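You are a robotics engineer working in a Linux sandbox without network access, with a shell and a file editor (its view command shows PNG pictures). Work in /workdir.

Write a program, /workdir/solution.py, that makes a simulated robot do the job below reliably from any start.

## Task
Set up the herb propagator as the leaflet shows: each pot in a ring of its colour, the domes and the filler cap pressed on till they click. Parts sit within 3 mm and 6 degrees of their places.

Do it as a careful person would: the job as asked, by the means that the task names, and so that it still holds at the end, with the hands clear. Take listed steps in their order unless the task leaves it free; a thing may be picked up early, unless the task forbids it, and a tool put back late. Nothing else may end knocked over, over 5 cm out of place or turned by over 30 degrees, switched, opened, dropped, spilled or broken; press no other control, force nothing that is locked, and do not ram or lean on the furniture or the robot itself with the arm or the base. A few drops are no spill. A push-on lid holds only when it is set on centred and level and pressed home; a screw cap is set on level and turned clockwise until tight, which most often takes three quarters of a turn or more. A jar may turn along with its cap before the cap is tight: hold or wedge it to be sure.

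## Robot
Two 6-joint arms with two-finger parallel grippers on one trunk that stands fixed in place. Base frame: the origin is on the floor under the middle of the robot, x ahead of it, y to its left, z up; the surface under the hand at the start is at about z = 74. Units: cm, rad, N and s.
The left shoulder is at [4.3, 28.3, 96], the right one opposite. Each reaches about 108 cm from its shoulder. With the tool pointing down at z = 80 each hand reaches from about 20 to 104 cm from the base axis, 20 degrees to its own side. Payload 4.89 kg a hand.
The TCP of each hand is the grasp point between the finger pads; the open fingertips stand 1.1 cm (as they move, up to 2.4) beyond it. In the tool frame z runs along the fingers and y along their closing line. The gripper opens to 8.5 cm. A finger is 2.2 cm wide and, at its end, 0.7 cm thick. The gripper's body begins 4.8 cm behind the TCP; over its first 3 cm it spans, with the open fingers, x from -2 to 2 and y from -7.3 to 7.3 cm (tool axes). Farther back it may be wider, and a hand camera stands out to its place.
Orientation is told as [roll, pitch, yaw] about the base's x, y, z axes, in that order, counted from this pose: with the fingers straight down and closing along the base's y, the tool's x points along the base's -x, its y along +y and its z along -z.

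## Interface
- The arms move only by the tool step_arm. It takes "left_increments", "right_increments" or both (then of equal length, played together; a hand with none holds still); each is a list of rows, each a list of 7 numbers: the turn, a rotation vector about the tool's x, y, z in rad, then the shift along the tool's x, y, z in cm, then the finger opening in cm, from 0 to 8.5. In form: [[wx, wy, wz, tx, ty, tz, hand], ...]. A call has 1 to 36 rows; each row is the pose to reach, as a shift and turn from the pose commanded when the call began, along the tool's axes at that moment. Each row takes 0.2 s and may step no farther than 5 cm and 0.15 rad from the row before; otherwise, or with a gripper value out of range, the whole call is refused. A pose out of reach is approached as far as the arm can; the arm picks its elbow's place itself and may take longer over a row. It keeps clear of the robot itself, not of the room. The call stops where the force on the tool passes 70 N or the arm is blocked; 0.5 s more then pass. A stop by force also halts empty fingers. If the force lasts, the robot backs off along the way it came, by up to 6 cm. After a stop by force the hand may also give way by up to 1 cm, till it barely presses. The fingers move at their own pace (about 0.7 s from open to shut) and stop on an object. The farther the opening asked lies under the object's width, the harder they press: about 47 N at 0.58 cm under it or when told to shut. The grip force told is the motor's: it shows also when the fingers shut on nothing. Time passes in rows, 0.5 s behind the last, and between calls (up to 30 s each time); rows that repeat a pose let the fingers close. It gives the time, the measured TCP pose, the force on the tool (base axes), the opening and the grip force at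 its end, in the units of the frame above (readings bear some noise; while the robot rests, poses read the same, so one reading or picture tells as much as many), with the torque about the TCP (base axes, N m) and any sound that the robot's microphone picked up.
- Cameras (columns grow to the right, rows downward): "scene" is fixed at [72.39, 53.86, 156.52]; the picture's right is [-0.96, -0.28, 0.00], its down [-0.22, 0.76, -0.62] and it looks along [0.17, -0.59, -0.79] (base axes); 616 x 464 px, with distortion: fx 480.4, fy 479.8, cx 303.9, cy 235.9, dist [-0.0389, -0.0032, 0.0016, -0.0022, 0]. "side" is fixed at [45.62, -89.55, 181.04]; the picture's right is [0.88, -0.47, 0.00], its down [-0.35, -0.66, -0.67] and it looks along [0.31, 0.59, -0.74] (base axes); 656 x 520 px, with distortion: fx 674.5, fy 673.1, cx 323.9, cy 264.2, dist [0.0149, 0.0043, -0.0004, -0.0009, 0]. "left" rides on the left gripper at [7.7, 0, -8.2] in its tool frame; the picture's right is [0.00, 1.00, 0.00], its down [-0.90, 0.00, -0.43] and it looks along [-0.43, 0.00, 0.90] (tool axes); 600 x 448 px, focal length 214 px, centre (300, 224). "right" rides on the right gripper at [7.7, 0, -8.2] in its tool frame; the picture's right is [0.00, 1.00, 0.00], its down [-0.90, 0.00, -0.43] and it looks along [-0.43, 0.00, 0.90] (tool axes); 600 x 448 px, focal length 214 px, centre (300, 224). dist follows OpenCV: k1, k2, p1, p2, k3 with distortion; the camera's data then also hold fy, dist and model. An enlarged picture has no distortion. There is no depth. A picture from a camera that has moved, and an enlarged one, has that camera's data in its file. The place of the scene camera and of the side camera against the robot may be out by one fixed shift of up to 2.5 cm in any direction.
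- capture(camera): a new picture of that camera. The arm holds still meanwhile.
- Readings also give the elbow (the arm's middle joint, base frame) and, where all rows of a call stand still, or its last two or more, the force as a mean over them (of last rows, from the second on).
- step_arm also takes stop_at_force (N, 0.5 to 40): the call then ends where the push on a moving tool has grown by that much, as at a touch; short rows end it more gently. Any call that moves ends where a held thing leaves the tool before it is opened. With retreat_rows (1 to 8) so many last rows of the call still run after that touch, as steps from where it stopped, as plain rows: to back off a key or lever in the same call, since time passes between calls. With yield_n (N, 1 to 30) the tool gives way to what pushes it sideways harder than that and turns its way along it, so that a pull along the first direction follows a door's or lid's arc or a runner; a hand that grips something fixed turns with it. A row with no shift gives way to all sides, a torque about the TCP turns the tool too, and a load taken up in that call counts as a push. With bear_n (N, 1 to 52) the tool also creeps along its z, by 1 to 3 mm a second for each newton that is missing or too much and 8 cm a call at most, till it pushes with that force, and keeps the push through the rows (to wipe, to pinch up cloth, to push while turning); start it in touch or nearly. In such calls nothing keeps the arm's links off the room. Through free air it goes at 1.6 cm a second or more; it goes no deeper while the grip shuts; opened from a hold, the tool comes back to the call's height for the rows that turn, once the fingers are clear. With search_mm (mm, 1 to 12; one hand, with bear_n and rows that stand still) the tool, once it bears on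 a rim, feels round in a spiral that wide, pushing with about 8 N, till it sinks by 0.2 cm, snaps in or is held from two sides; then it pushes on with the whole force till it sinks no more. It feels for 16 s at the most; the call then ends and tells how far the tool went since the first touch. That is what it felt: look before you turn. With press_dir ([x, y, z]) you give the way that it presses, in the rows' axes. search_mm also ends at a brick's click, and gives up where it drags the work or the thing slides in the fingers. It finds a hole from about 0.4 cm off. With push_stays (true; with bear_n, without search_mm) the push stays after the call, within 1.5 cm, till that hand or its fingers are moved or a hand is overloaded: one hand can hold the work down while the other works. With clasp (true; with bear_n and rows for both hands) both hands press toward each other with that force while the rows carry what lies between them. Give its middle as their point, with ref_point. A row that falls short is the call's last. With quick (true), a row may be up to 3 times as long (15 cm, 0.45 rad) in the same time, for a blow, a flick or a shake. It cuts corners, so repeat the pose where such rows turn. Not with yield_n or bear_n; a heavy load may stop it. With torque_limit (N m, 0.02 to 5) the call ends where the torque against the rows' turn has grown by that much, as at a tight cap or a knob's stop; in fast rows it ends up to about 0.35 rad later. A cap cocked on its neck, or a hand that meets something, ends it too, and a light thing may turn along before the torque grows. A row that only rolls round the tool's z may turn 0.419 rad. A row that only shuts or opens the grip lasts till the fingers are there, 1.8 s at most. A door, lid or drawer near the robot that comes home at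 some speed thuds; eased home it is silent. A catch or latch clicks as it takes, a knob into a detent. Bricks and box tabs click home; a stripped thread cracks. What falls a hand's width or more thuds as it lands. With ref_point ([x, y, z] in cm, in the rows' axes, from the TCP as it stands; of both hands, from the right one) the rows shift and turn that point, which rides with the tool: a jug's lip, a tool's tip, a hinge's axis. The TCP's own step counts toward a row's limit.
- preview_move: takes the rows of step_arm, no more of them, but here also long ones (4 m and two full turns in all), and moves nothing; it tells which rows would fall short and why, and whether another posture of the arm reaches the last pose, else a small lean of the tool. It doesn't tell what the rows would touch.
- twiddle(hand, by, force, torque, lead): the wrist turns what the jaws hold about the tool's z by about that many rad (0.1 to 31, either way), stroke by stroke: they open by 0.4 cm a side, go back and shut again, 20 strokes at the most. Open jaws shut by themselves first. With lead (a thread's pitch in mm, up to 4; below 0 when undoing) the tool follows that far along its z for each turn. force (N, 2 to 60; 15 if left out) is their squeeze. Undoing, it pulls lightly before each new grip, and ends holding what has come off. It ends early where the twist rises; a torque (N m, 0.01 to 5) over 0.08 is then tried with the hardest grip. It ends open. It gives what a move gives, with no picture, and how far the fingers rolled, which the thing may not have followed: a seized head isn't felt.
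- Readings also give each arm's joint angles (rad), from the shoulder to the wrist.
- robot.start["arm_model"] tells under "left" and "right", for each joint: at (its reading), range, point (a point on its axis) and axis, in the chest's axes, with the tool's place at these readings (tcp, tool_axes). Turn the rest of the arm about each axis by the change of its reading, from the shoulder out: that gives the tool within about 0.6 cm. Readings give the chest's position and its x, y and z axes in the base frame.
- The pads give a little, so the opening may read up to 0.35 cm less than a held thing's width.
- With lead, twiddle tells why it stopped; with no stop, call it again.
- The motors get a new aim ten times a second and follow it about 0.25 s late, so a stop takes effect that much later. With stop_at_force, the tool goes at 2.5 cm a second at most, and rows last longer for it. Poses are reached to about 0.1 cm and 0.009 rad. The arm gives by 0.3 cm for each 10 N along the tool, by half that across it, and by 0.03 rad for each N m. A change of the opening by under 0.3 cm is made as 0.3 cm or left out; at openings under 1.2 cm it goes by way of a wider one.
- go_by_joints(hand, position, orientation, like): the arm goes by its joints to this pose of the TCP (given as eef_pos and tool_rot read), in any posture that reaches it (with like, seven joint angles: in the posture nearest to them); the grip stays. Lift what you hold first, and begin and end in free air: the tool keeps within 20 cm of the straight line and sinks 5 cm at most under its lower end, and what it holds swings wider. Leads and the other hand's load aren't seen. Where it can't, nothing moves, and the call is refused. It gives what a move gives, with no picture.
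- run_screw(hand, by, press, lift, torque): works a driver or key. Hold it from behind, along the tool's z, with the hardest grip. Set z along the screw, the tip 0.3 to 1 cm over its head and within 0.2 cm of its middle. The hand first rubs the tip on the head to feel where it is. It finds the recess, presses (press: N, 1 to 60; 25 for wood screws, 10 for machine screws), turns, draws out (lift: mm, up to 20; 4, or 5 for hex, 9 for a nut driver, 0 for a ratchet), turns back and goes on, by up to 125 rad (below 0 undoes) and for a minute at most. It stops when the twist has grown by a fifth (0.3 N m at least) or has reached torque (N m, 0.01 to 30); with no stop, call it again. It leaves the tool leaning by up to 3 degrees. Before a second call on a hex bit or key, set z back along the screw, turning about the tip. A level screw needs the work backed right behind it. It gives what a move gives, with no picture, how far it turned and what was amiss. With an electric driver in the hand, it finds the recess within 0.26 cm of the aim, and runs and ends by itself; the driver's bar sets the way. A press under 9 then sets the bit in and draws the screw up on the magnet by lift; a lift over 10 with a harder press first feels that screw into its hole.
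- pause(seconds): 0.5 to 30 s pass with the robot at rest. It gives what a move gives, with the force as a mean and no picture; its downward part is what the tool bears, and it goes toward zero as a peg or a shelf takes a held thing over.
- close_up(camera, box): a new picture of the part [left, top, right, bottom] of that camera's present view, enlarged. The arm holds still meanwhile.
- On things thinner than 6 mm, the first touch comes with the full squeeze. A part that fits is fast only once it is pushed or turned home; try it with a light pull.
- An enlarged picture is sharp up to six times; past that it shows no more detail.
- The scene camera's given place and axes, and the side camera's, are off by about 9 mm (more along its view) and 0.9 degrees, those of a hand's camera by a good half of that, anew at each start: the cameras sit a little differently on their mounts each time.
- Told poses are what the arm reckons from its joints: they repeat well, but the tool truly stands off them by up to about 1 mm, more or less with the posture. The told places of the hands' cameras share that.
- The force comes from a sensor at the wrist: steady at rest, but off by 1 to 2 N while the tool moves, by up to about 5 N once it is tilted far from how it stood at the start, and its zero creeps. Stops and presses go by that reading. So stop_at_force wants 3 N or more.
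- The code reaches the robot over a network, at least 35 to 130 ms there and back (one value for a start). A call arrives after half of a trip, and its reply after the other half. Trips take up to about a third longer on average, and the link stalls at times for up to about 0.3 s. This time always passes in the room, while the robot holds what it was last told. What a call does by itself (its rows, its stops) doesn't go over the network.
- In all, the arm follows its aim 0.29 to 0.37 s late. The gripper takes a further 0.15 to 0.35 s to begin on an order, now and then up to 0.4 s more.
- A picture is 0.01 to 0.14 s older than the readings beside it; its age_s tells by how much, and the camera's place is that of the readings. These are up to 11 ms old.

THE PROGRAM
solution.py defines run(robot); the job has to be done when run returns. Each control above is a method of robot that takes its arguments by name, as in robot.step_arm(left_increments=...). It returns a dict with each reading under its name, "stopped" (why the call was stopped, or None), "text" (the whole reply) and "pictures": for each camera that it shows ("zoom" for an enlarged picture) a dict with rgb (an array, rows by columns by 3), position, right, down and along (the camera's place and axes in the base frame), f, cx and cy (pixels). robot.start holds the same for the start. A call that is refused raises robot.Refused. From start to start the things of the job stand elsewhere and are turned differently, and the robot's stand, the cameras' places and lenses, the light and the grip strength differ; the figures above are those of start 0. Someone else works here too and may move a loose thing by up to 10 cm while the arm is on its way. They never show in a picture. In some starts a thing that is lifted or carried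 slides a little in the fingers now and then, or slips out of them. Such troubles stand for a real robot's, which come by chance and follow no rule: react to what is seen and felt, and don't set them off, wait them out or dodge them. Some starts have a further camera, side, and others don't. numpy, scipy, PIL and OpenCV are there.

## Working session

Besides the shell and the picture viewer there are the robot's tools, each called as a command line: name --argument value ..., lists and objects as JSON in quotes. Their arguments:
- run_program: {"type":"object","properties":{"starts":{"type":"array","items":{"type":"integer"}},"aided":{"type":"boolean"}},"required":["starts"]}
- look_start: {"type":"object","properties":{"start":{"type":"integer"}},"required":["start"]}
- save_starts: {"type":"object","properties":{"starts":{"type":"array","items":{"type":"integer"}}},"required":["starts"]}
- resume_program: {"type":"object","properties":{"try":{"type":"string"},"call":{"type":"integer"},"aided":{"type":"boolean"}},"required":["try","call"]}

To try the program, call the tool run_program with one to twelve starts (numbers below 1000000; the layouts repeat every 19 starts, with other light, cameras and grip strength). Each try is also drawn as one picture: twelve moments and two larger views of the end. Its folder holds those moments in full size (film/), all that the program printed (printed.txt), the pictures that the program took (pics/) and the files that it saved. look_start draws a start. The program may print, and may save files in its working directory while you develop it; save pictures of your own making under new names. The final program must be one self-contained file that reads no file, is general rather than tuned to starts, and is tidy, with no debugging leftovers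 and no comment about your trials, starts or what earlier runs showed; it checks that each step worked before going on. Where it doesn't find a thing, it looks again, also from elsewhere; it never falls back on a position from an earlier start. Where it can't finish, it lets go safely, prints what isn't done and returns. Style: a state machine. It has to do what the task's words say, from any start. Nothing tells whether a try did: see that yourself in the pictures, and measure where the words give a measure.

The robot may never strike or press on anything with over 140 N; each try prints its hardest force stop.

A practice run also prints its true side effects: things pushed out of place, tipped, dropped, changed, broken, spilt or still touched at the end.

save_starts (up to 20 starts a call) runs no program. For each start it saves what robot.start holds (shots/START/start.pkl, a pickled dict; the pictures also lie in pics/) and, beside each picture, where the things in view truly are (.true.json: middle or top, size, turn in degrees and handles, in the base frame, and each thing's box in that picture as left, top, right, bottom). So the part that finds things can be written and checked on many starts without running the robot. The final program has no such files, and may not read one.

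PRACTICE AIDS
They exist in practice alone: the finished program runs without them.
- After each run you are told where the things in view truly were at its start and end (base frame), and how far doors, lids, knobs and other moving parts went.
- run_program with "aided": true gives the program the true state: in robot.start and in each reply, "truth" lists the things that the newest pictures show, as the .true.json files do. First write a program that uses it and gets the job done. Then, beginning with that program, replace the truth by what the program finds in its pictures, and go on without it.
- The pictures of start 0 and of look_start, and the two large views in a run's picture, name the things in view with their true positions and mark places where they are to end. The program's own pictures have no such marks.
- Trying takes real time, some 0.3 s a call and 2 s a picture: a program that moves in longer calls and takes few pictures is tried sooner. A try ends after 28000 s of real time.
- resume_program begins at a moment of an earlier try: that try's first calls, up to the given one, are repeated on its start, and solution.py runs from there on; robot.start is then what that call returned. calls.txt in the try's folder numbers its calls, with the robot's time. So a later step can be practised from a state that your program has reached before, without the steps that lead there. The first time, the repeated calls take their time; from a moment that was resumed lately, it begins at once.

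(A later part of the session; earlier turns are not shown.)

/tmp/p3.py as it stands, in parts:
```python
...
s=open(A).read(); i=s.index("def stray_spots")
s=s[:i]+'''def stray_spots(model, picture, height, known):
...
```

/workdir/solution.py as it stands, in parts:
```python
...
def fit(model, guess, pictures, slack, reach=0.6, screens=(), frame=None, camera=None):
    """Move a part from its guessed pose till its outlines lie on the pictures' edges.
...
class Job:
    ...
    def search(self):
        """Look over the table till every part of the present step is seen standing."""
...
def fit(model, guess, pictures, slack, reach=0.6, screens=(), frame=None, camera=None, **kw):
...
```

```bash
cd /workdir; mkdir -p bak/v38 && cp src/*.py bak/v38/; python - <<'E'
import re,glob
for f in sorted(glob.glob('runs/038_*/log.txt')):
    B=open(f).read().split('\n== '); print(f[5:-8])
    for i,b in enumerate(B):
        if b.startswith('check_deck'): print('   deck',re.search(r'(d \[.*?\] ax\(deg\) \[.*?\])',b).group(1))
        if b.startswith('put_down') and 'as a rake' in b.split('\n')[0]:
            F=re.findall(r'fit(\d+) float p\d+ s(\S+) .*?d (\[.*?\]) ax\(deg\) (\[.*?\]) (\[.*?\]/\[.*?\]) ERR (\[.*?\]) tilt (\d+)',b)
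            z=re.findall(r'rows \[\s*\S+\s+\S+\s+(\S+?)\s*\].*touch',b)
            best=max(F,key=lambda x:float(x[1])) if F else None
            print('  ',len(F),F[0] if F else None,'' if best==F[0] else ('BEST',best[0],best[1],best[3],best[5]),z)
E
```

```text
038_start1
   deck d [ 0.05 -0.01  0.85] ax(deg) [-3.7 -1.8]
   deck d [-0.02 -0.02  0.02] ax(deg) [0.1 0.1]
   1 ('111', '0.91', '[-0.25 -0.22 -0.07]', '[1.8 1.1]', '[21 38]/[21 38]', '[-0.    0.01  0.12]', '1')  ['85.05']
   1 ('144', '0.92', '[ 0.04 -0.03 -0.  ]', '[0.2 0.6]', '[24 45]/[24 45]', '[0.   0.02 0.12]', '0')  ['85.18']
   1 ('177', '0.90', '[ 0.   -0.06 -0.  ]', '[0.2 0.2]', '[23 39]/[24 39]', '[ 0.02 -0.05  0.07]', '0')  ['85.23']
   1 ('210', '0.91', '[-0.08 -0.34 -0.  ]', '[1.2 1.8]', '[21 40]/[21 40]', '[-0.02  0.01  0.08]', '1')  ['85.14']
   1 ('243', '0.90', '[-0.15 -0.46  0.01]', '[1.2 2.9]', '[23 43]/[24 43]', '[0.05 0.01 0.03]', '3')  ['85.13']
   1 ('276', '0.91', '[-0.04 -0.03 -0.02]', '[0.2 0.3]', '[28 36]/[28 36]', '[-0.02 -0.08  0.03]', '0')  ['85.17']
038_start13
   deck d [-0.04 -0.01  0.82] ax(deg) [-0.   0.1]
   deck d [-0.09 -0.03  0.4 ] ax(deg) [3.2 0.1]
   deck d [ 0.04 -0.16  0.57] ax(deg) [-0.1  1.7]
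   deck d [ 0.03 -0.02  0.17] ax(deg) [-0.   0.1]
   1 ('123', '0.68', '[ 0.23  0.21 -0.02]', '[-0.6 -0.5]', '[17 26]/[28 29]', '[ 0.39  0.27 -0.02]', '5')  ['87.65', '85.11']
038_start16
   deck d [ 0.2  -0.05 -1.04] ax(deg) [-15.8  -0.1]
   deck d [ 0.07 -0.04  0.43] ax(deg) [-3.2  0. ]
   deck d [0.01 0.03 0.03] ax(deg) [ 0. -0.]
   1 ('117', '0.91', '[-0.05  0.02  0.04]', '[0.5 0. ]', '[23 37]/[23 37]', '[ 0.07 -0.06  0.16]', '0')  ['85.15']
   1 ('150', '0.91', '[0.06 0.02 0.08]', '[ 0.1 -0. ]', '[22 39]/[22 39]', '[ 0.05 -0.04  0.17]', '1')  ['85.19']
   1 ('183', '0.90', '[-0.25 -0.45 -0.01]', '[1.3 2.6]', '[23 40]/[24 40]', '[ 0.04 -0.08  0.03]', '2')  ['85.13']
   11 ('226', '0.54', '[-0.04  0.28 -0.17]', '[-0.3 -2. ]', '[16 27]/[28 45]', '[ 0.12  0.48 -0.45]', '7') ('BEST', '229', '0.91', '[1.4 6.8]', '[ 0.03 -0.04  0.01]') []
   1 ('269', '0.91', '[-0.16 -0.04  0.08]', '[1.3 0.1]', '[23 40]/[23 40]', '[ 0.01 -0.07  0.13]', '1')  ['85.1']
   1 ('302', '0.91', '[-0.04 -0.03  0.06]', '[0.9 0.8]', '[29 32]/[29 32]', '[ 0.02 -0.1  -0.17]', '1')  ['84.99']
038_start18
   deck d [0.24 0.01 0.42] ax(deg) [-0.  -1.5]
   deck d [-0.15 -0.01  0.44] ax(deg) [3.3 0.1]
   deck d [-0.06  0.04  0.2 ] ax(deg) [0.  0.1]
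   1 ('118', '0.91', '[-0.24 -0.25  0.  ]', '[1.6 2. ]', '[25 36]/[25 36]', '[0.05 0.06 0.07]', '2')  ['85.1']
   1 ('151', '0.91', '[ 0.04 -0.07  0.01]', '[-0.1  0.7]', '[27 37]/[27 37]', '[0.01 0.   0.05]', '1')  ['85.29']
   1 ('184', '0.87', '[-0.02 -0.03  0.02]', '[0.1 0.7]', '[25 27]/[27 27]', '[ 0.03 -0.    0.04]', '1')  ['85.21']
   1 ('217', '0.81', '[ 0.05 -0.03  0.09]', '[0.2 0.5]', '[24 27]/[30 27]', '[0.02 0.   0.02]', '0')  ['85.09']
   1 ('250', '0.88', '[-0.05 -0.49 -0.06]', '[0.2 3.1]', '[27 23]/[28 23]', '[0.07 0.09 0.05]', '3')  ['85.2']
   1 ('283', '0.90', '[ 0.07 -0.12 -0.01]', '[-0.2  1.3]', '[28 27]/[28 27]', '[0.03 0.04 0.11]', '1')  []
038_start8
   deck d [-0.66  0.06 -1.04] ax(deg) [16.1 -0. ]
   deck d [-0.02  0.02 -0.01] ax(deg) [-0. -0.]
   1 ('114', '0.91', '[ 0.04 -0.21 -0.01]', '[-0.2  1.3]', '[23 41]/[23 41]', '[-0.   -0.03  0.12]', '1')  ['85.12']
   1 ('147', '0.91', '[ 0.01 -0.11  0.09]', '[-0.1  0.6]', '[23 41]/[23 41]', '[0.02 0.03 0.13]', '0')  ['85.1']
   1 ('180', '0.91', '[ 0.01 -0.06  0.  ]', '[-0.  0.]', '[21 39]/[21 39]', '[0.04 0.   0.2 ]', '1')  ['85.14']
   1 ('213', '0.91', '[ 0.01 -0.22 -0.02]', '[-0.1  1.1]', '[22 38]/[22 38]', '[ 0.04 -0.04  0.13]', '1')  ['85.07']
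   1 ('246', '0.91', '[-0.15 -0.55  0.02]', '[0.8 3.7]', '[24 40]/[24 40]', '[-0.03 -0.04  0.16]', '3')  ['85.1']
   1 ('279', '0.70', '[-0.01  0.17 -0.06]', '[ 0.4 -1.1]', '[17 27]/[29 28]', '[ 0.09  0.4  -0.2 ]', '6')  ['87.65']
```

```bash
cd /workdir && ls && cat build.sh && wc -l src/*.py && cat off.py && grep -n "SURE_FIT\|def measure_held" src/*.py
```

```text
__pycache__
bak
build.sh
cal8.pkl
calL.npy
calR.npy
core.py
dims.py
dm.py
dt.py
dz.py
e1.py
e2.py
e3.py
ed.py
endv.py
eng.py
exp.sh
fd.py
g1.py
g10.py
g2.py
g3.py
g4.py
g5.py
g6.py
g7.py
g8.py
g9.py
h1.py
h10.py
h11.py
h12.py
h13.py
h2.py
h3.py
h4.py
h5.py
h6.py
h7.py
h8.py
h9.py
lg.sh
lib0.py
lq.sh
mont.py
off.py
pics
pk.py
runs
sf.py
shots
solution.py
spin.py
src
start0
t0.py
t0.txt
t1.py
tr.py
v
#!/bin/sh
# build.sh [dev [drop probability]]
cd /workdir; cat src/a_vision.py src/b_arm.py src/c_job.py > solution.py
[ "$1" = dev ] && sed "s/DROPS/${2:-0}/; s/MOVES/${3:-0}/" src/dev.py >> solution.py
python -m py_compile solution.py; wc -l solution.py
   666 src/a_vision.py
   394 src/b_arm.py
   901 src/c_job.py
   153 src/dev.py
    16 src/exp_lib.py
  2130 total
exec(open('/workdir/src/a_vision.py').read()+open('/workdir/src/b_arm.py').read()+open('/workdir/src/c_job.py').read())
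import pickle,glob,time,json,sys,os
def tool_angles(axes): return Rotation.from_matrix(axes @ TOOL_DOWN).as_euler("xyz")
np.set_printoptions(precision=3,suppress=True,linewidth=190)
MODELS={m.name:m for m in [TROUGH,DECK,DOME,CAP,TUBE,FLOAT,*POTS.values()]}
def lp(f,cam,h):
    d=pickle.load(open(f,'rb')); return Picture(d,cam,d['read'][h+'_finger_gap'])
def rundir(r): return glob.glob(f'/workdir/runs/{int(str(r).split("_")[0]):03d}_start{str(r).split("_")[1]}')[0]
def picfiles(r): return [f for f in sorted(glob.glob(rundir(r)+'/pics/*.png'),key=lambda f:int(os.path.basename(f).split('_')[0])) if not os.path.basename(f).startswith('000')]
def shot(r,i):
    f=picfiles(r)[i]; d=json.load(open(f[:-4]+'.json')); d['rgb']=cv2.imread(f)[...,::-1].copy(); return d
_F={}
def fits(r):
    if r not in _F: _F[r]=pickle.load(open(rundir(r)+'/fits.pkl','rb'))
    return _F[r]
def case(r,k):
    f=fits(r)[k]; c=Camera(Pose(*f['mount']),f['gain']); ps=[Picture(shot(r,int(i[1:])),c,g) for i,g in f['pics']]
    return dict(model=MODELS[f['model']],guess=Pose(*f['guess']),pictures=ps,slack=f['slack'],reach=f['reach'],screens=[Solid(Pose(a,b),h,o) for a,b,h,o in f['screens']],frame=f['frame'],camera=c if f['cal'] else None,**f.get('kw',{}))
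def draw(pic,items,screens=(),reach=.15,crop=None):
    im=np.clip(pic.pixels*pic.camera.gain*255,0,255).astype(np.uint8).copy()
    for m,pose in items:
        e=observe(pic,m,pose,reach,screens); uv=pic.project(pose.point(e.points))[0]
        for p,q,w in zip(uv,e.found,e.weights):
            cv2.circle(im,tuple(np.round(p*8).astype(int).tolist()),9,(0,255,255) if w>.3 else (255,0,0),-1,cv2.LINE_AA,3)
            if w>.3 and np.linalg.norm(p-q)>1.2: cv2.circle(im,tuple(np.round(q*8).astype(int).tolist()),8,(255,0,255),-1,cv2.LINE_AA,3)
    return im
def mont(ims,cols,out='/workdir/v/a.png'):
    ims=list(ims)+[np.zeros_like(ims[0])]*(-len(ims)%cols)
    cv2.imwrite(out,np.vstack([np.hstack(ims[i:i+cols]) for i in range(0,len(ims),cols)])[...,::-1])
src/c_job.py:9:GOOD_FIT, SURE_FIT, POOR_FIT = 0.5, 0.6, 0.35
src/c_job.py:194:        if found.score < (GOOD_FIT if known else SURE_FIT) or stale(found.pose):
src/c_job.py:272:    def measure_held(self):
src/c_job.py:278:        if found.score < SURE_FIT:
src/c_job.py:478:                if found.score > SURE_FIT:
```

```bash
cd /workdir && cat src/c_job.py
```

```text
# ---------------------------------------------------------------- the job

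HOVER, NEIGHBOUR_GAP = 2.0, 3.5
ARM_STIFFNESS = np.array([40.0, 40.0, 16.0])
PRESS_FORCES = (20, 31, 42, 53)
MOST_TRIES, MOST_FAILURES, MOST_SEARCHES, MOST_NUDGES, MOST_ROUNDS = 10, 3, 4, 4, 220
GOOD_FIT, SURE_FIT, POOR_FIT = 0.5, 0.6, 0.35
UPRIGHT = (1.0, 1.0, 0.25, 0.003, 0.003, 0.001)
STANDING = (1.0, 1.0, 0.01, 0.003, 0.003, 0.001)
SEATED = (0.3, 0.3, 0.15, 0.01, 0.01, 0.001)
FALLEN = (1.0, 1.0, 0.25, 0.05, 0.05, 0.05)
ANY_WAY = (1.0, 1.0, 1.0, 0.3, 0.3, 0.3)
SEARCH_SPOTS = ((82, 30), (98, 35), (80, 5), (78, 52), (102, 12), (102, 55), (66, 25))
CALIBRATION_VIEWS = ((-2.8, 0.7), (-2.8, 0.0), (-1.6, 0.1, 0.35), (-0.3, -0.3), (1.4, 0.1, -0.35))
THREE_SIDES = ((-1.5, 0.2, 0.4), (-2.7, 0.0), (-2.7, 0.75))


@dataclass(eq=False)
class Part:
    """A part that is not in its place yet, and from how far it was last measured."""
    model: Model
    pose: Pose
    seen_from: float = 0.0

    @property
    def middle(self):
        return self.model.middle(self.pose)

    @property
    def solids(self):
        return self.model.placed(self.pose)

    @property
    def slack(self):
        return FALLEN if self.pose.lean > 0.1 or self.model is DECK else UPRIGHT


@dataclass(eq=False)
class Seat:
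    """A place in the deck's frame; filled is where its part was seen once it was put there.

    With rakes, the part is only held there, to draw that one nearer.
    """
    model: Model
    where: str
    pose: Pose
    under: "Seat" = None
    rakes: Part = None
    filled: Pose = None
    clicked: bool = False
    tries: int = 0

    @property
    def done(self):
        return self.filled is not None and (self.clicked or not self.model.clicks)

    @property
    def workable(self):
        return not self.done and self.tries < MOST_TRIES and (self.under is None or self.under.done)

    @property
    def target(self):
        """What goes on or into another part follows that one."""
        if self.under and self.under.filled:
            return self.pose.shifted((self.under.filled.at - self.under.pose.at) * [1, 1, 0])
        return self.pose

    def takes(self, pose):
        """Whether a part at that pose sits in this place."""
        return (flat_distance(pose.at, self.target.at) < 0.35 and abs(pose.at[2] - self.pose.at[2]) < 0.5
                and pose.lean < 0.08)


def leaflet_steps():
    deck = Seat(DECK, "in the trough", place(0, 0, 0))
    pots = [Seat(POTS[colour], f"in the {'back' if y > 0 else 'front'} {colour} ring", place(x, y, -3.0), deck)
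            for colour, x, y in RINGS]
    domes = [Seat(DOME, "on the pot " + pot.where, pot.pose.shifted(4.8 * UP), pot) for pot in pots]
    tube = Seat(TUBE, "in LEVEL", place(*LEVEL, -3.2), deck)
    return [[deck], [Seat(CAP, "in FILL", place(*FILL, -0.8), deck)],
            pots, domes, [tube], [Seat(FLOAT, "in the gauge tube", place(*LEVEL, -3.4), tube)]]


def locate(model, picture, height, screens=lambda pose: ()):
    """The best fit of the deck or the trough anywhere in a picture, or None."""
    fits = [fit(model, guess, [picture], (2, 2, 0.6, 0.01, 0.01, 0.1), 2.0, screens(guess))
            for guess in sightings(model, picture, height, 8)]
    return next((found for found in best_first(fits) if found.score > GOOD_FIT), None)


class Job:
    """The state machine: each state is a method that returns the next one."""

    def __init__(self, robot):
        self.arms = [Arm(robot, "left"), Arm(robot, "right")]
        self.steps = leaflet_steps()
        self.seats = sum(self.steps, [])
        self.table = TABLE_ABOUT
        self.base = None
        self.loose, self.holders, self.unread = [], [], []
        self.clues, self.dead_ends, self.lost_at, self.failures = [], [], [], []
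        self.seat = self.part = self.grip = self.held = None
        self.rounds = self.searches = self.misses = self.nudges = 0
        self.inspected = False

    def run(self):
        state = self.find_deck
        while state:
            state = state()

    # ------------------------------------------------------------ what is where

    @property
    def deck_is_in(self):
        return self.seats[0].done

    @property
    def floor(self):
        return self.table + TRAY_HEIGHT

    @property
    def present_step(self):
        """The places that are next in the leaflet's order."""
        return next(filter(None, ([seat for seat in step if seat.workable] for step in self.steps)), [])

    @property
    def wanted(self):
        """The kinds of part that the present step needs and that have yet to be found."""
        return [model for model in dict.fromkeys(seat.model for seat in self.present_step) if self.missing(model) > 0]

    def fitted(self, base, *without):
        """The solids of the parts that are in the deck, were that at base."""
        return [solid for seat in self.seats[1:] if seat.filled and seat not in without
                for solid in seat.model.placed(base @ seat.filled)]

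    def built(self, *without):
        """The solids of the propagator as it stands."""
        if self.base is None:
            return []
        return TROUGH.placed(self.base) + DECK.placed(self.base) * self.deck_is_in + self.fitted(self.base, *without)

    def standing(self, *without):
        return [solid for part in self.loose if part not in without for solid in part.solids]

    def obstacles(self, *without):
        return self.built(*without) + self.standing(*without) + self.holders

    def look_alikes(self):
        """The known solids whose colours a fallen part's could be taken for."""
        return TROUGH.placed(self.base) + self.fitted(self.base) + self.standing()

    def holes(self):
        """The deck's coloured rings and its holes, through which the trough shows."""
        discs = [(2.9, x, y) for _, x, y in RINGS] + [(1.3, *FILL), (1.3, *LEVEL)]
        return [cylinder(radius, -0.1, 0, x, y).placed(self.base) for radius, x, y in discs if self.deck_is_in]

    def missing(self, model):
        """How many parts of a kind are neither in their places nor known to stand elsewhere."""
        return (sum(seat.model is model and not seat.filled for seat in self.seats)
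                - sum(part.model is model for part in self.loose))

    def note_parts(self, picture):
        """Bring the standing parts up to date with a picture; True if any stands in a new place."""
        propagator = block(30, 16, -LEDGE_HEIGHT, 0.6).placed(self.base)
        screens, changed = self.built() + [propagator], False
        fallen = self.standing(*(part for part in self.loose if part.slack is UPRIGHT or part.model is DECK))
        for model in dict.fromkeys(seat.model for seat in self.seats[1:] if not seat.filled):
            look_alikes = fallen + ([] if model in (CAP, FLOAT) else screens)
            if model in POTS.values():
                look_alikes += [block(30, 16, -1, 0.5).placed(part.pose) for part in self.loose if part.model is DECK]
            for guess in sightings(model, picture, self.table + 0.3, 30):
                mark = guess.point([[0, 0, model.marks.height]])
                mistaken = any(solid.crossed(picture.eye.at, mark, beyond=True)[0] for solid in look_alikes)
                if picture.shows(mark, screens)[0] and not mistaken:
                    changed |= self.note_part(model, guess, picture, screens)
        return changed

    def note_part(self, model, guess, picture, screens):
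        """Take a sighting in, unless it is far off, flat or no better than an earlier one; True if it is news."""
        sight = picture.eye.at - guess.point(model.marks.height * UP)
        distance = np.linalg.norm(sight)

        def stale(pose):
            part = self.known(model, pose, 0.9)
            return part and part.seen_from < 1.3 * distance

        if distance > 55 or sight[2] < 0.45 * distance or stale(guess):
            return False
        found = fit(model, guess, [picture], STANDING, screens=screens)
        known = self.known(model, found.pose, 2.0)
        if found.score < (GOOD_FIT if known else SURE_FIT) or stale(found.pose):
            return False
        news = not self.known(model, found.pose, 0.6)
        if known:
            known.pose, known.seen_from = found.pose, distance
        else:
            self.add_part(Part(model, found.pose, distance))
        return news

    def note_seated(self, model, pose):
        """Mark the place as filled in which a part sits, if it sits in one."""
        local = self.base.inverse() @ pose
        for seat in self.seats[1:]:
            if seat.model is model and not seat.filled and seat.under.filled and seat.takes(local):
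                seat.filled, self.searches, self.dead_ends = local, 0, []
                return True
        return False

    def known(self, model, pose, within):
        near = (part for part in self.loose if flat_distance(part.pose.at, pose.at) < within)
        return next((part for part in near if part.model is model), None)

    def add_part(self, new):
        """A part that is seen takes the place of whatever was thought to stand there."""
        self.loose = [part for part in self.loose if (part.model is DECK) != (new.model is DECK) or
                      flat_distance(part.middle, new.middle) > 0.3 * (part.model.width + new.model.width)] + [new]

    def doubt(self, part):
        """Forget where a part is, till that place has been examined."""
        self.loose = [other for other in self.loose if other is not part]
        self.clues.append((part.model, part.middle))

    def failed(self, part):
        """The tool's axes in the tries that failed where a part lies."""
        return [pose.axes for pose in self.failures if flat_distance(pose.at, part.middle) < 3]

    def rests(self, model, pose):
        """Whether a part can lie still at that pose: on the table or on something else."""
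        surface = pose.point(model.surface(0.8))
        gaps = [surface[:, 2].min() - self.floor] + [solid.distance(surface).min() for solid in self.obstacles()]
        return pose.point(model.edges)[:, 2].min() > self.table - 0.7 and min(gaps) < 0.6

    def resting_pose(self, model, spot, pictures):
        """How pictures from several sides show a part to lie near a spot, or None; upright if that fits as well."""
        if model is DECK:
            guesses = [guess for height in (1, 4, 7) for guess in sightings(DECK, pictures[1], self.table + height, 3)]
        else:
            guesses = any_way_up(model, spot, pictures, self.look_alikes(), self.table)[:60]
        screens = self.obstacles(*(seat.under for seat in self.seats if seat.model is model))
        rough = best_first(fit(model, guess, pictures, ANY_WAY, 1.5, screens) for guess in guesses)
        fits = best_first(fit(model, found.pose, pictures, ANY_WAY, 1.0, screens) for found in rough[:8])
        found = next((found for found in fits if found.score > 0.55 and self.rests(model, found.pose)), None)
        if found and found.pose.lean < 0.7 and model is not DECK:
            foot = found.pose.point(model.height * UP) - model.height * UP
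            upright = fit(model, Pose(foot), pictures, UPRIGHT, screens=screens)
            found = upright if upright.score > found.score - 0.08 else found
        return found and found.pose

    def measure(self, model, guess, slack, screens):
        """Fit a part to a close-up; None if it isn't there."""
        found = fit(model, guess, [self.arm.look(guess.point(model.points))], slack, screens=screens)
        return found.pose if found.score > (POOR_FIT if guess.lean > 0.5 else GOOD_FIT) else None

    def measure_base(self, picture, in_front=()):
        """Bring the propagator's place up to date; False if the picture doesn't show it."""
        model, height = DECK if self.deck_is_in else TROUGH, self.table + LEDGE_HEIGHT

        def screens(base):
            return [solid for solid in (*in_front, *self.standing(), *self.fitted(base)) if solid.top > height + 0.7]

        found = fit(model, place(*self.base.at[:2], height, self.base.yaw), [picture],
                    (1, 1, 0.1, 0.004, 0.004, 0.05), 0.8, screens(self.base))
        if found.score < GOOD_FIT:
            found = locate(model, picture, height, screens)
        if found:
            self.base = found.pose
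        return bool(found)

    def measure_held(self):
        """Bring the part's pose in the fingers up to date; False if the picture doesn't show it."""
        model, tool = self.seat.model, self.arm.pose
        picture = self.arm.look((tool @ self.held).point(model.points))
        slack = (0.4, 0.1, 0.4, 0.01, 0.03, 0.01) if model is not DECK else (0.5, 0.3, 0.5, 0.1, 0.1, 0.1)
        found = fit(model, picture.tool @ self.held, [picture], slack, frame=tool.axes)
        if found.score < SURE_FIT:
            pads = place(0, 0, fingertip(model.width) - 0.7)
            guesses = [pads @ Pose(slide * self.held.axis, turn([0, swing, 0])) @ pads.inverse() @ self.held
                       for swing in (-0.4, -0.2, 0, 0.2, 0.4) for slide in (0, -0.7)]
            fits = [fit(model, picture.tool @ guess, [picture], slack, 1.0, frame=tool.axes) for guess in guesses]
            better = [slid for slid in fits if slid.score > GOOD_FIT and slid.matched.sum() > 1.3 * found.matched.sum()]
            found = best_first([found, *better])[0]
        if found.score > POOR_FIT:
            self.held = picture.tool.inverse() @ found.pose
        return found.score > POOR_FIT

    def unseated(self, pictures, least_seen=0):
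        """The filled places whose topmost part the pictures don't show sitting there."""
        places = []
        for seat in self.seats[1:]:
            if seat.filled and not any(other.under is seat and other.filled for other in self.seats):
                screens = self.built(seat, seat.under)
                found = fit(seat.model, self.base @ seat.filled, pictures, UPRIGHT, screens=screens)
                sits = found.score > POOR_FIT and seat.takes(self.base.inverse() @ found.pose)
                if found.seen.sum() >= least_seen and not sits:
                    places.append(seat)
        return places

    def free_spots(self):
        """Places on the table in front of the propagator and behind it, the clearest first."""
        spots = self.base.point([[x, y, -LEDGE_HEIGHT] for y in (-14, 14) for x in (0, 9, -9)])
        room = np.min([solid.distance(spots + 3 * UP) for solid in self.obstacles()], axis=0)
        return spots[np.argsort(-np.minimum(room, 6), kind="stable")]

    def halfway_poses(self, part):
        """Where a standing part may be set down on the way to its place; the deck just comes nearer."""
        if part.model is not DECK:
            return [Pose(spot) for spot in self.free_spots()[:3] if part.slack is UPRIGHT]
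        inward = unit((self.nearest_arm(part.middle).base - part.middle) * [1, 1, 0])
        poses = [part.pose.shifted(8 * turn(angle * UP) @ inward) for angle in (0, 0.5, -0.5, 1, -1)]
< truncated lines 313-598 >
...f.arm.rest_pose())
            return self.give_up_grip
        if self.note_parts(self.arm.look()):
            return self.choose
        pose = self.measure(model, part.pose, part.slack, self.obstacles(part))
        if pose is None:
            return self.give_up_grip
        part.pose = pose
        return self.grasp

    def grasp(self):
        arm, part, model = self.arm, self.part, self.part.model
        goal = part.pose @ self.grip.tool
        hover = self.hover_over(model, part.pose, goal)
        arm.feel(hover.shifted(-HOVER / 2 * UP), goal)
        pose = self.measure(model, part.pose, np.multiply(part.slack, 0.55), self.obstacles(part))
        if pose and flat_distance(pose.at, part.pose.at) < 0.6 and arm.pose.at[2] < goal.at[2] + 0.4:
            part.pose, goal = pose, pose @ self.grip.tool
            if flat_distance(goal.at, arm.pose.at) > 0.2:
                arm.feel(goal)
            self.held = self.take_hold(part.pose)
            if self.held:
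                self.loose.remove(part)
                if model in (TUBE, FLOAT) and part.slack is UPRIGHT and not self.on_the_deck(part):
                    self.holders.append(HOLDER.placed(part.pose))
                self.seat.tries += 1
                self.misses, self.inspected, self.seat.clicked = 0, False, False
                return self.hand_over if self.grip.next_grip else self.carry
        arm.rise(hover.at[2] - arm.pose.at[2])
        return self.give_up_grip

    def hand_over(self):
        """Hold a part that had fallen over out to the other hand, which takes it the right way up."""
        giver, grip, model = self.arm, self.grip.next_grip, self.seat.model
        arrived = self.travel(self.grip.meeting @ self.held.inverse())
        if not giver.holds(model):
            return self.lost
        if not arrived:
            return self.put_down
        self.measure_held()
        pose = giver.pose @ self.held
        goal, self.arm = pose @ grip.tool, grip.arm
        lined_up = self.arm.move(goal.shifted(-STAND_OFF * goal.axis), opening=model.width + FINGER_PLAY)
        held = lined_up and self.arm.feel(goal) and self.take_hold(pose)
        if held:
            giver.grip(model.width + FINGER_PLAY)
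        leaving, self.arm = (giver, grip.arm) if held else (grip.arm, giver)
        leaving.draw_back()
        leaving.move(leaving.rest_pose())
        if not held:
            return self.put_down
        self.held, self.grip = held, grip
        self.part.pose = Pose(self.free_spots()[0], (self.base @ grip.spin).axes)
        return self.carry

    def carry(self):
        """Bring the part over its place; the deck stops short, where the trough still shows."""
        if self.seat.rakes:
            return self.rake
        if self.seat not in self.seats:
            self.part.pose = self.base @ self.seat.pose @ self.grip.spin
            return self.put_down
        goal = self.seat_tool().shifted((self.seat.model.depth + HOVER) * UP)
        if self.seat.model is DECK:
            goal = goal.shifted(14 * UP - 13 * self.base.axes[:, 1])
        arrived = self.travel(goal)
        if not self.arm.holds(self.seat.model):
            return self.lost
        return self.align if arrived else self.put_down

    def align(self):
        """Measure the place and the held part from the same spot and line them up."""
        arm, model = self.arm, self.seat.model
        for _ in range(4):
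            before, upright = self.base, self.seat_tool().axis
            if not self.measure_base(arm.look(), model.placed(arm.pose @ self.held)) or not self.measure_held():
                return self.put_down
            moved = flat_distance(before.point(TROUGH.points), self.base.point(TROUGH.points)).max() > 1.2
            if model is DECK and not moved and self.seat.tries % 3:
                self.base = before
            goal = self.seat_tool().shifted((model.depth + HOVER) * UP)
            if goal.axis @ upright < np.cos(0.25):
                return self.put_down
            off = flat_distance(goal.at, arm.pose.at)
            if off < 0.5:
                return self.insert
            self.travel(goal) if off > 2 else arm.move(goal)
            if not arm.holds(model):
                return self.lost
            if model is DECK:
                break
        return self.insert

    def insert(self):
        arm, model = self.arm, self.seat.model
        home, arm.clicked = self.seat_tool(), False
        arm.feel(home.shifted((model.depth + 0.8) * UP), home.shifted(model.shy * UP))
        if not arm.holds(model):
            return self.lost
        if arm.pose.at[2] - home.at[2] < (1.2 if model is DECK else max(0.45, 0.35 * model.depth, model.shy + 0.2)):
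            self.let_go()
            self.seat.clicked = arm.clicked
            return self.check if model is not DECK else self.check_deck
        self.misses += 1
        arm.rise(home.at[2] + model.depth + HOVER - arm.pose.at[2])
        return self.carry if self.misses < {DECK: 1, DOME: 2}.get(model, 4) else self.put_down

    def check_deck(self):
        """See that the deck lies level on the trough's ledges; if it hangs on the rim, its place is more downhill."""
        found = fit(DECK, self.base, [self.arm.look()], (1, 1, 0.5, 0.05, 0.05, 0.05), 0.8)
        if found.score > GOOD_FIT and found.pose.lean < 0.014 and abs(found.pose.at[2] - self.base.at[2]) < 0.35:
            self.base, self.table, self.seat.filled = found.pose, found.pose.at[2] - LEDGE_HEIGHT, self.seat.pose
            self.searches = 0
            return self.choose
        self.loose.append(Part(DECK, found.pose))
        self.base = self.base.shifted(0.2 * unit(found.pose.axis * [1, 1, 0]))
        return self.choose

    def check(self):
        """See that the part sits in its place."""
        seat, model = self.seat, self.seat.model
        if self.measure_base(self.arm.look(), model.placed(self.base @ seat.target)):
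            pose = self.measure(model, self.base @ seat.target, SEATED, self.built(seat, seat.under))
            if pose and self.note_seated(model, pose):
                return self.choose
        self.doubt(self.part)
        return self.inspect

    def press(self):
        """Push the part home with the shut fingertips, a little harder each time, till it clicks."""
        seat = self.seat
        seat.tries += 1
        top = Pose((self.base @ seat.filled).point(seat.model.height * UP))
        for arm in self.ready_arms:
            touch = plan_press(arm, Site(top, self.obstacles(seat), self.floor))
            if touch:
                break
        else:
            return self.choose
        self.take_arm(arm)
        if flat_distance(touch.at, arm.pose.at) > 3:
            self.travel(touch.shifted(HOVER * UP))
        arm.move(touch.shifted(HOVER * UP), opening=0)
        arm.grip(0)
        arm.clicked, unloaded, pushed = False, arm.force, -PRESS_FORCES[0] * UP / ARM_STIFFNESS
        arm.move(touch.shifted(0.8 * UP), touch.shifted(pushed), step=0.45, stop_at_force=36)
        for force in PRESS_FORCES[1:]:
            if arm.clicked or arm.pose.at[2] < touch.at[2] - 0.8:
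                break
            more = np.clip((arm.force - unloaded - force * UP) / ARM_STIFFNESS, [-0.2, -0.2, -1.1], 0.2)
            arm.move(arm.pose.shifted(more), step=0.5)
            pushed += more
        arm.move(arm.pose.shifted(-pushed), arm.pose.shifted(HOVER * UP - pushed), step=1.0)
        seat.clicked = arm.clicked
        if seat.clicked:
            return self.check_others
        arm.grip(seat.model.width + FINGER_PLAY)
        self.part, seat.filled = Part(seat.model, self.base @ seat.filled), None
        self.misses += 1
        if self.misses % 3 or seat.tries >= MOST_TRIES - 2:
            return self.check
        self.loose.append(self.part)
        return self.choose

    def check_others(self):
        """See that pressing has left the other parts in their places."""
        picture = self.arm.look()
        return self.choose if self.measure_base(picture) and not self.unseated([picture], 40) else self.inspect

    # ------------------------------------------------------------ states: trouble and the end

    def give_up_grip(self):
        """Remember that this grip failed, and have the part examined."""
        self.failures.append(Pose(self.part.middle, (self.part.pose @ self.grip.tool).axes))
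        self.doubt(self.part)
        return self.choose

    def put_down(self):
        """Set the held part down where it came from, or aside; if it stops short, try a little off that spot."""
        arm, model = self.arm, self.seat.model
        self.travel((self.part.pose @ self.held.inverse()).shifted((2 + HOVER) * UP))
        self.measure_held()
        home = self.part.pose @ self.held.inverse()
        for off in np.outer((0, 0.3, -0.3, 0.6, -0.6, 0.9, -0.9), np.cross(home.axes[:, 1], UP)):
            if off.any():
                arm.move(arm.pose.shifted(0.8 * UP), step=1.0)
            arm.feel(home.shifted(off + (arm.pose.at[2] - home.at[2]) * UP), home.shifted(off - 0.3 * UP))
            if not arm.holds(model):
                return self.lost
            if arm.pose.at[2] < home.at[2] + 1.2:
                break
        self.let_go()
        if model is DECK:
            self.loose.append(self.part)
            return self.find_trough
        self.doubt(self.part)
        if self.seat not in self.seats:
            return self.choose
        spot = self.base.point(self.seat.pose.at)
        self.clues += [(model, spot) for model in dict.fromkeys(seat.model for seat in self.seats if seat.tries)]
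        self.dead_ends = []
        return self.inspect

    def relay(self):
        """Move a part that no one grip brings all the way to a spot from where another grip does."""
        part = self.part
        seats = [seat for seat in self.present_step if seat.model is part.model and not self.blocked(seat, part)]
        for pose in self.halfway_poses(part) if self.nudges < MOST_NUDGES else ():
            if self.set_aside(part, pose) and any(self.plan(Part(part.model, pose), seat) for seat in seats):
                self.nudges += 1
                return self.approach
        return self.make_room

    def make_room(self):
        """Set aside the nearest neighbour of a part that can't be gripped where it lies."""
        surface = self.part.pose.point(self.part.model.surface(1.0))
        gaps = {other: min(solid.distance(surface).min() for solid in other.solids) for other in self.loose
                if other is not self.part and other.slack is UPRIGHT and other.model not in (TUBE, FLOAT)}
        for other in sorted((other for other in gaps if gaps[other] < NEIGHBOUR_GAP), key=gaps.get):
            for spot in self.free_spots()[:2]:
                if self.set_aside(other, Pose(spot)):
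                    return self.approach
        return self.fetch_rake

    def fetch_rake(self):
        """Have the float taken as a rake for a part that lies too far off."""
        far, arm = self.part, self.nearest_arm(self.part.middle)
        if self.nudges >= MOST_NUDGES or flat_distance(far.middle, arm.base) < FAR_OFF or far.model is DECK:
            return self.nudge
        views = self.search_views(self.ready_arms)
        while self.missing(FLOAT) > 0 and (picture := next(views, None)):
            self.note_parts(picture)
        for rod in (part for part in self.loose if part.model is FLOAT and part.slack is UPRIGHT):
            for pose in rake_poses(arm, far.model, self.part_site(far, far)):
                if self.settle_on(rod, Seat(FLOAT, "as a rake", self.base.inverse() @ pose, rakes=far)):
                    return self.approach
        return self.nudge

    def rake(self):
        """Draw the far part nearer with the side of the float."""
        arm, far, rod = self.arm, self.seat.rakes, self.base @ self.seat.pose
        self.nudges += 1
        if self.travel(self.seat_tool().shifted(2 * RAKE_LIFT * (UP + 0.5 * rod.axis))) and self.measure_held():
            pose = self.measure(far.model, far.pose, far.slack, FLOAT.placed(arm.pose @ self.held)) or far.pose
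            start = self.seat_tool().shifted((far.model.middle(pose) - far.middle) * [1, 1, 0])
            stroke = rake_stroke(arm, rod, far.middle)
            arm.feel(start.shifted(RAKE_LIFT * UP), start)
            if arm.pose.at[2] < start.at[2] + 0.5:
                arm.feel(arm.pose.shifted(stroke))
            far.pose = pose.shifted(0.8 * (arm.pose.at - start.at) * [1, 1, 0])
            arm.move(arm.pose.shifted(-0.1 * stroke), step=1.0)
        self.doubt(far)
        self.dead_ends, self.searches = [], 0
        return self.put_down if arm.holds(FLOAT) else self.lost

    def nudge(self):
        """Push a part that can't be gripped where it lies a little way with the shut fingertips."""
        part, arm = self.part, self.nearest_arm(self.part.middle)
        allowed = self.nudges < MOST_NUDGES and part.model is not DECK and not self.on_the_deck(part)
        push = allowed and plan_nudge(arm, part.model, self.part_site(part, part))
        self.failures.append(Pose(part.middle, push[0].axes if push else np.eye(3)))
        if not push:
            self.doubt(part)
            return self.choose
        start, shift = push
        self.nudges += 1
        self.take_arm(arm)
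        if self.travel(self.hover_over(part.model, part.pose, start), opening=0):
            arm.grip(0)
            touched = not arm.feel(start)
            arm.feel(arm.pose.shifted(0.3 * UP * touched), arm.pose.shifted(0.3 * UP * touched + shift))
            arm.move(arm.pose.shifted(-0.2 * shift), step=1.0)
        self.loose.remove(part)
        return self.lost

    def lost(self):
        """The part has left the fingers."""
        self.held = None
        self.arm.rise(4)
        self.lost_at, self.dead_ends, self.searches = [np.r_[self.arm.pose.at[:2], self.table]], [], 0
        return self.hunt

    def inspect(self):
        """See from two sides that the topmost part in each place still sits there."""
        self.take_arm_for(self.base.at)
        pictures = [self.view(self.base.at, 24.0, *angles) for angles in THREE_SIDES[1:]]
        if not self.measure_base(pictures[0]) and not self.measure_base(self.view(self.base.at, 38.0, -2.0)):
            return self.finish
        for seat in self.unseated(pictures):
            self.doubt(Part(seat.model, self.base @ seat.filled))
            seat.filled = None
        self.inspected = True
        return self.choose

    def finish(self):
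        for arm in self.arms:
            self.arm = arm
            self.travel(arm.rest_pose())
        undone = [f"{seat.model.name} {seat.where}" for seat in self.seats if not seat.done]
        print("Not done: " + "; ".join(undone) if undone else "The propagator is set up.")


def run(robot):
    Job(robot).run()
```

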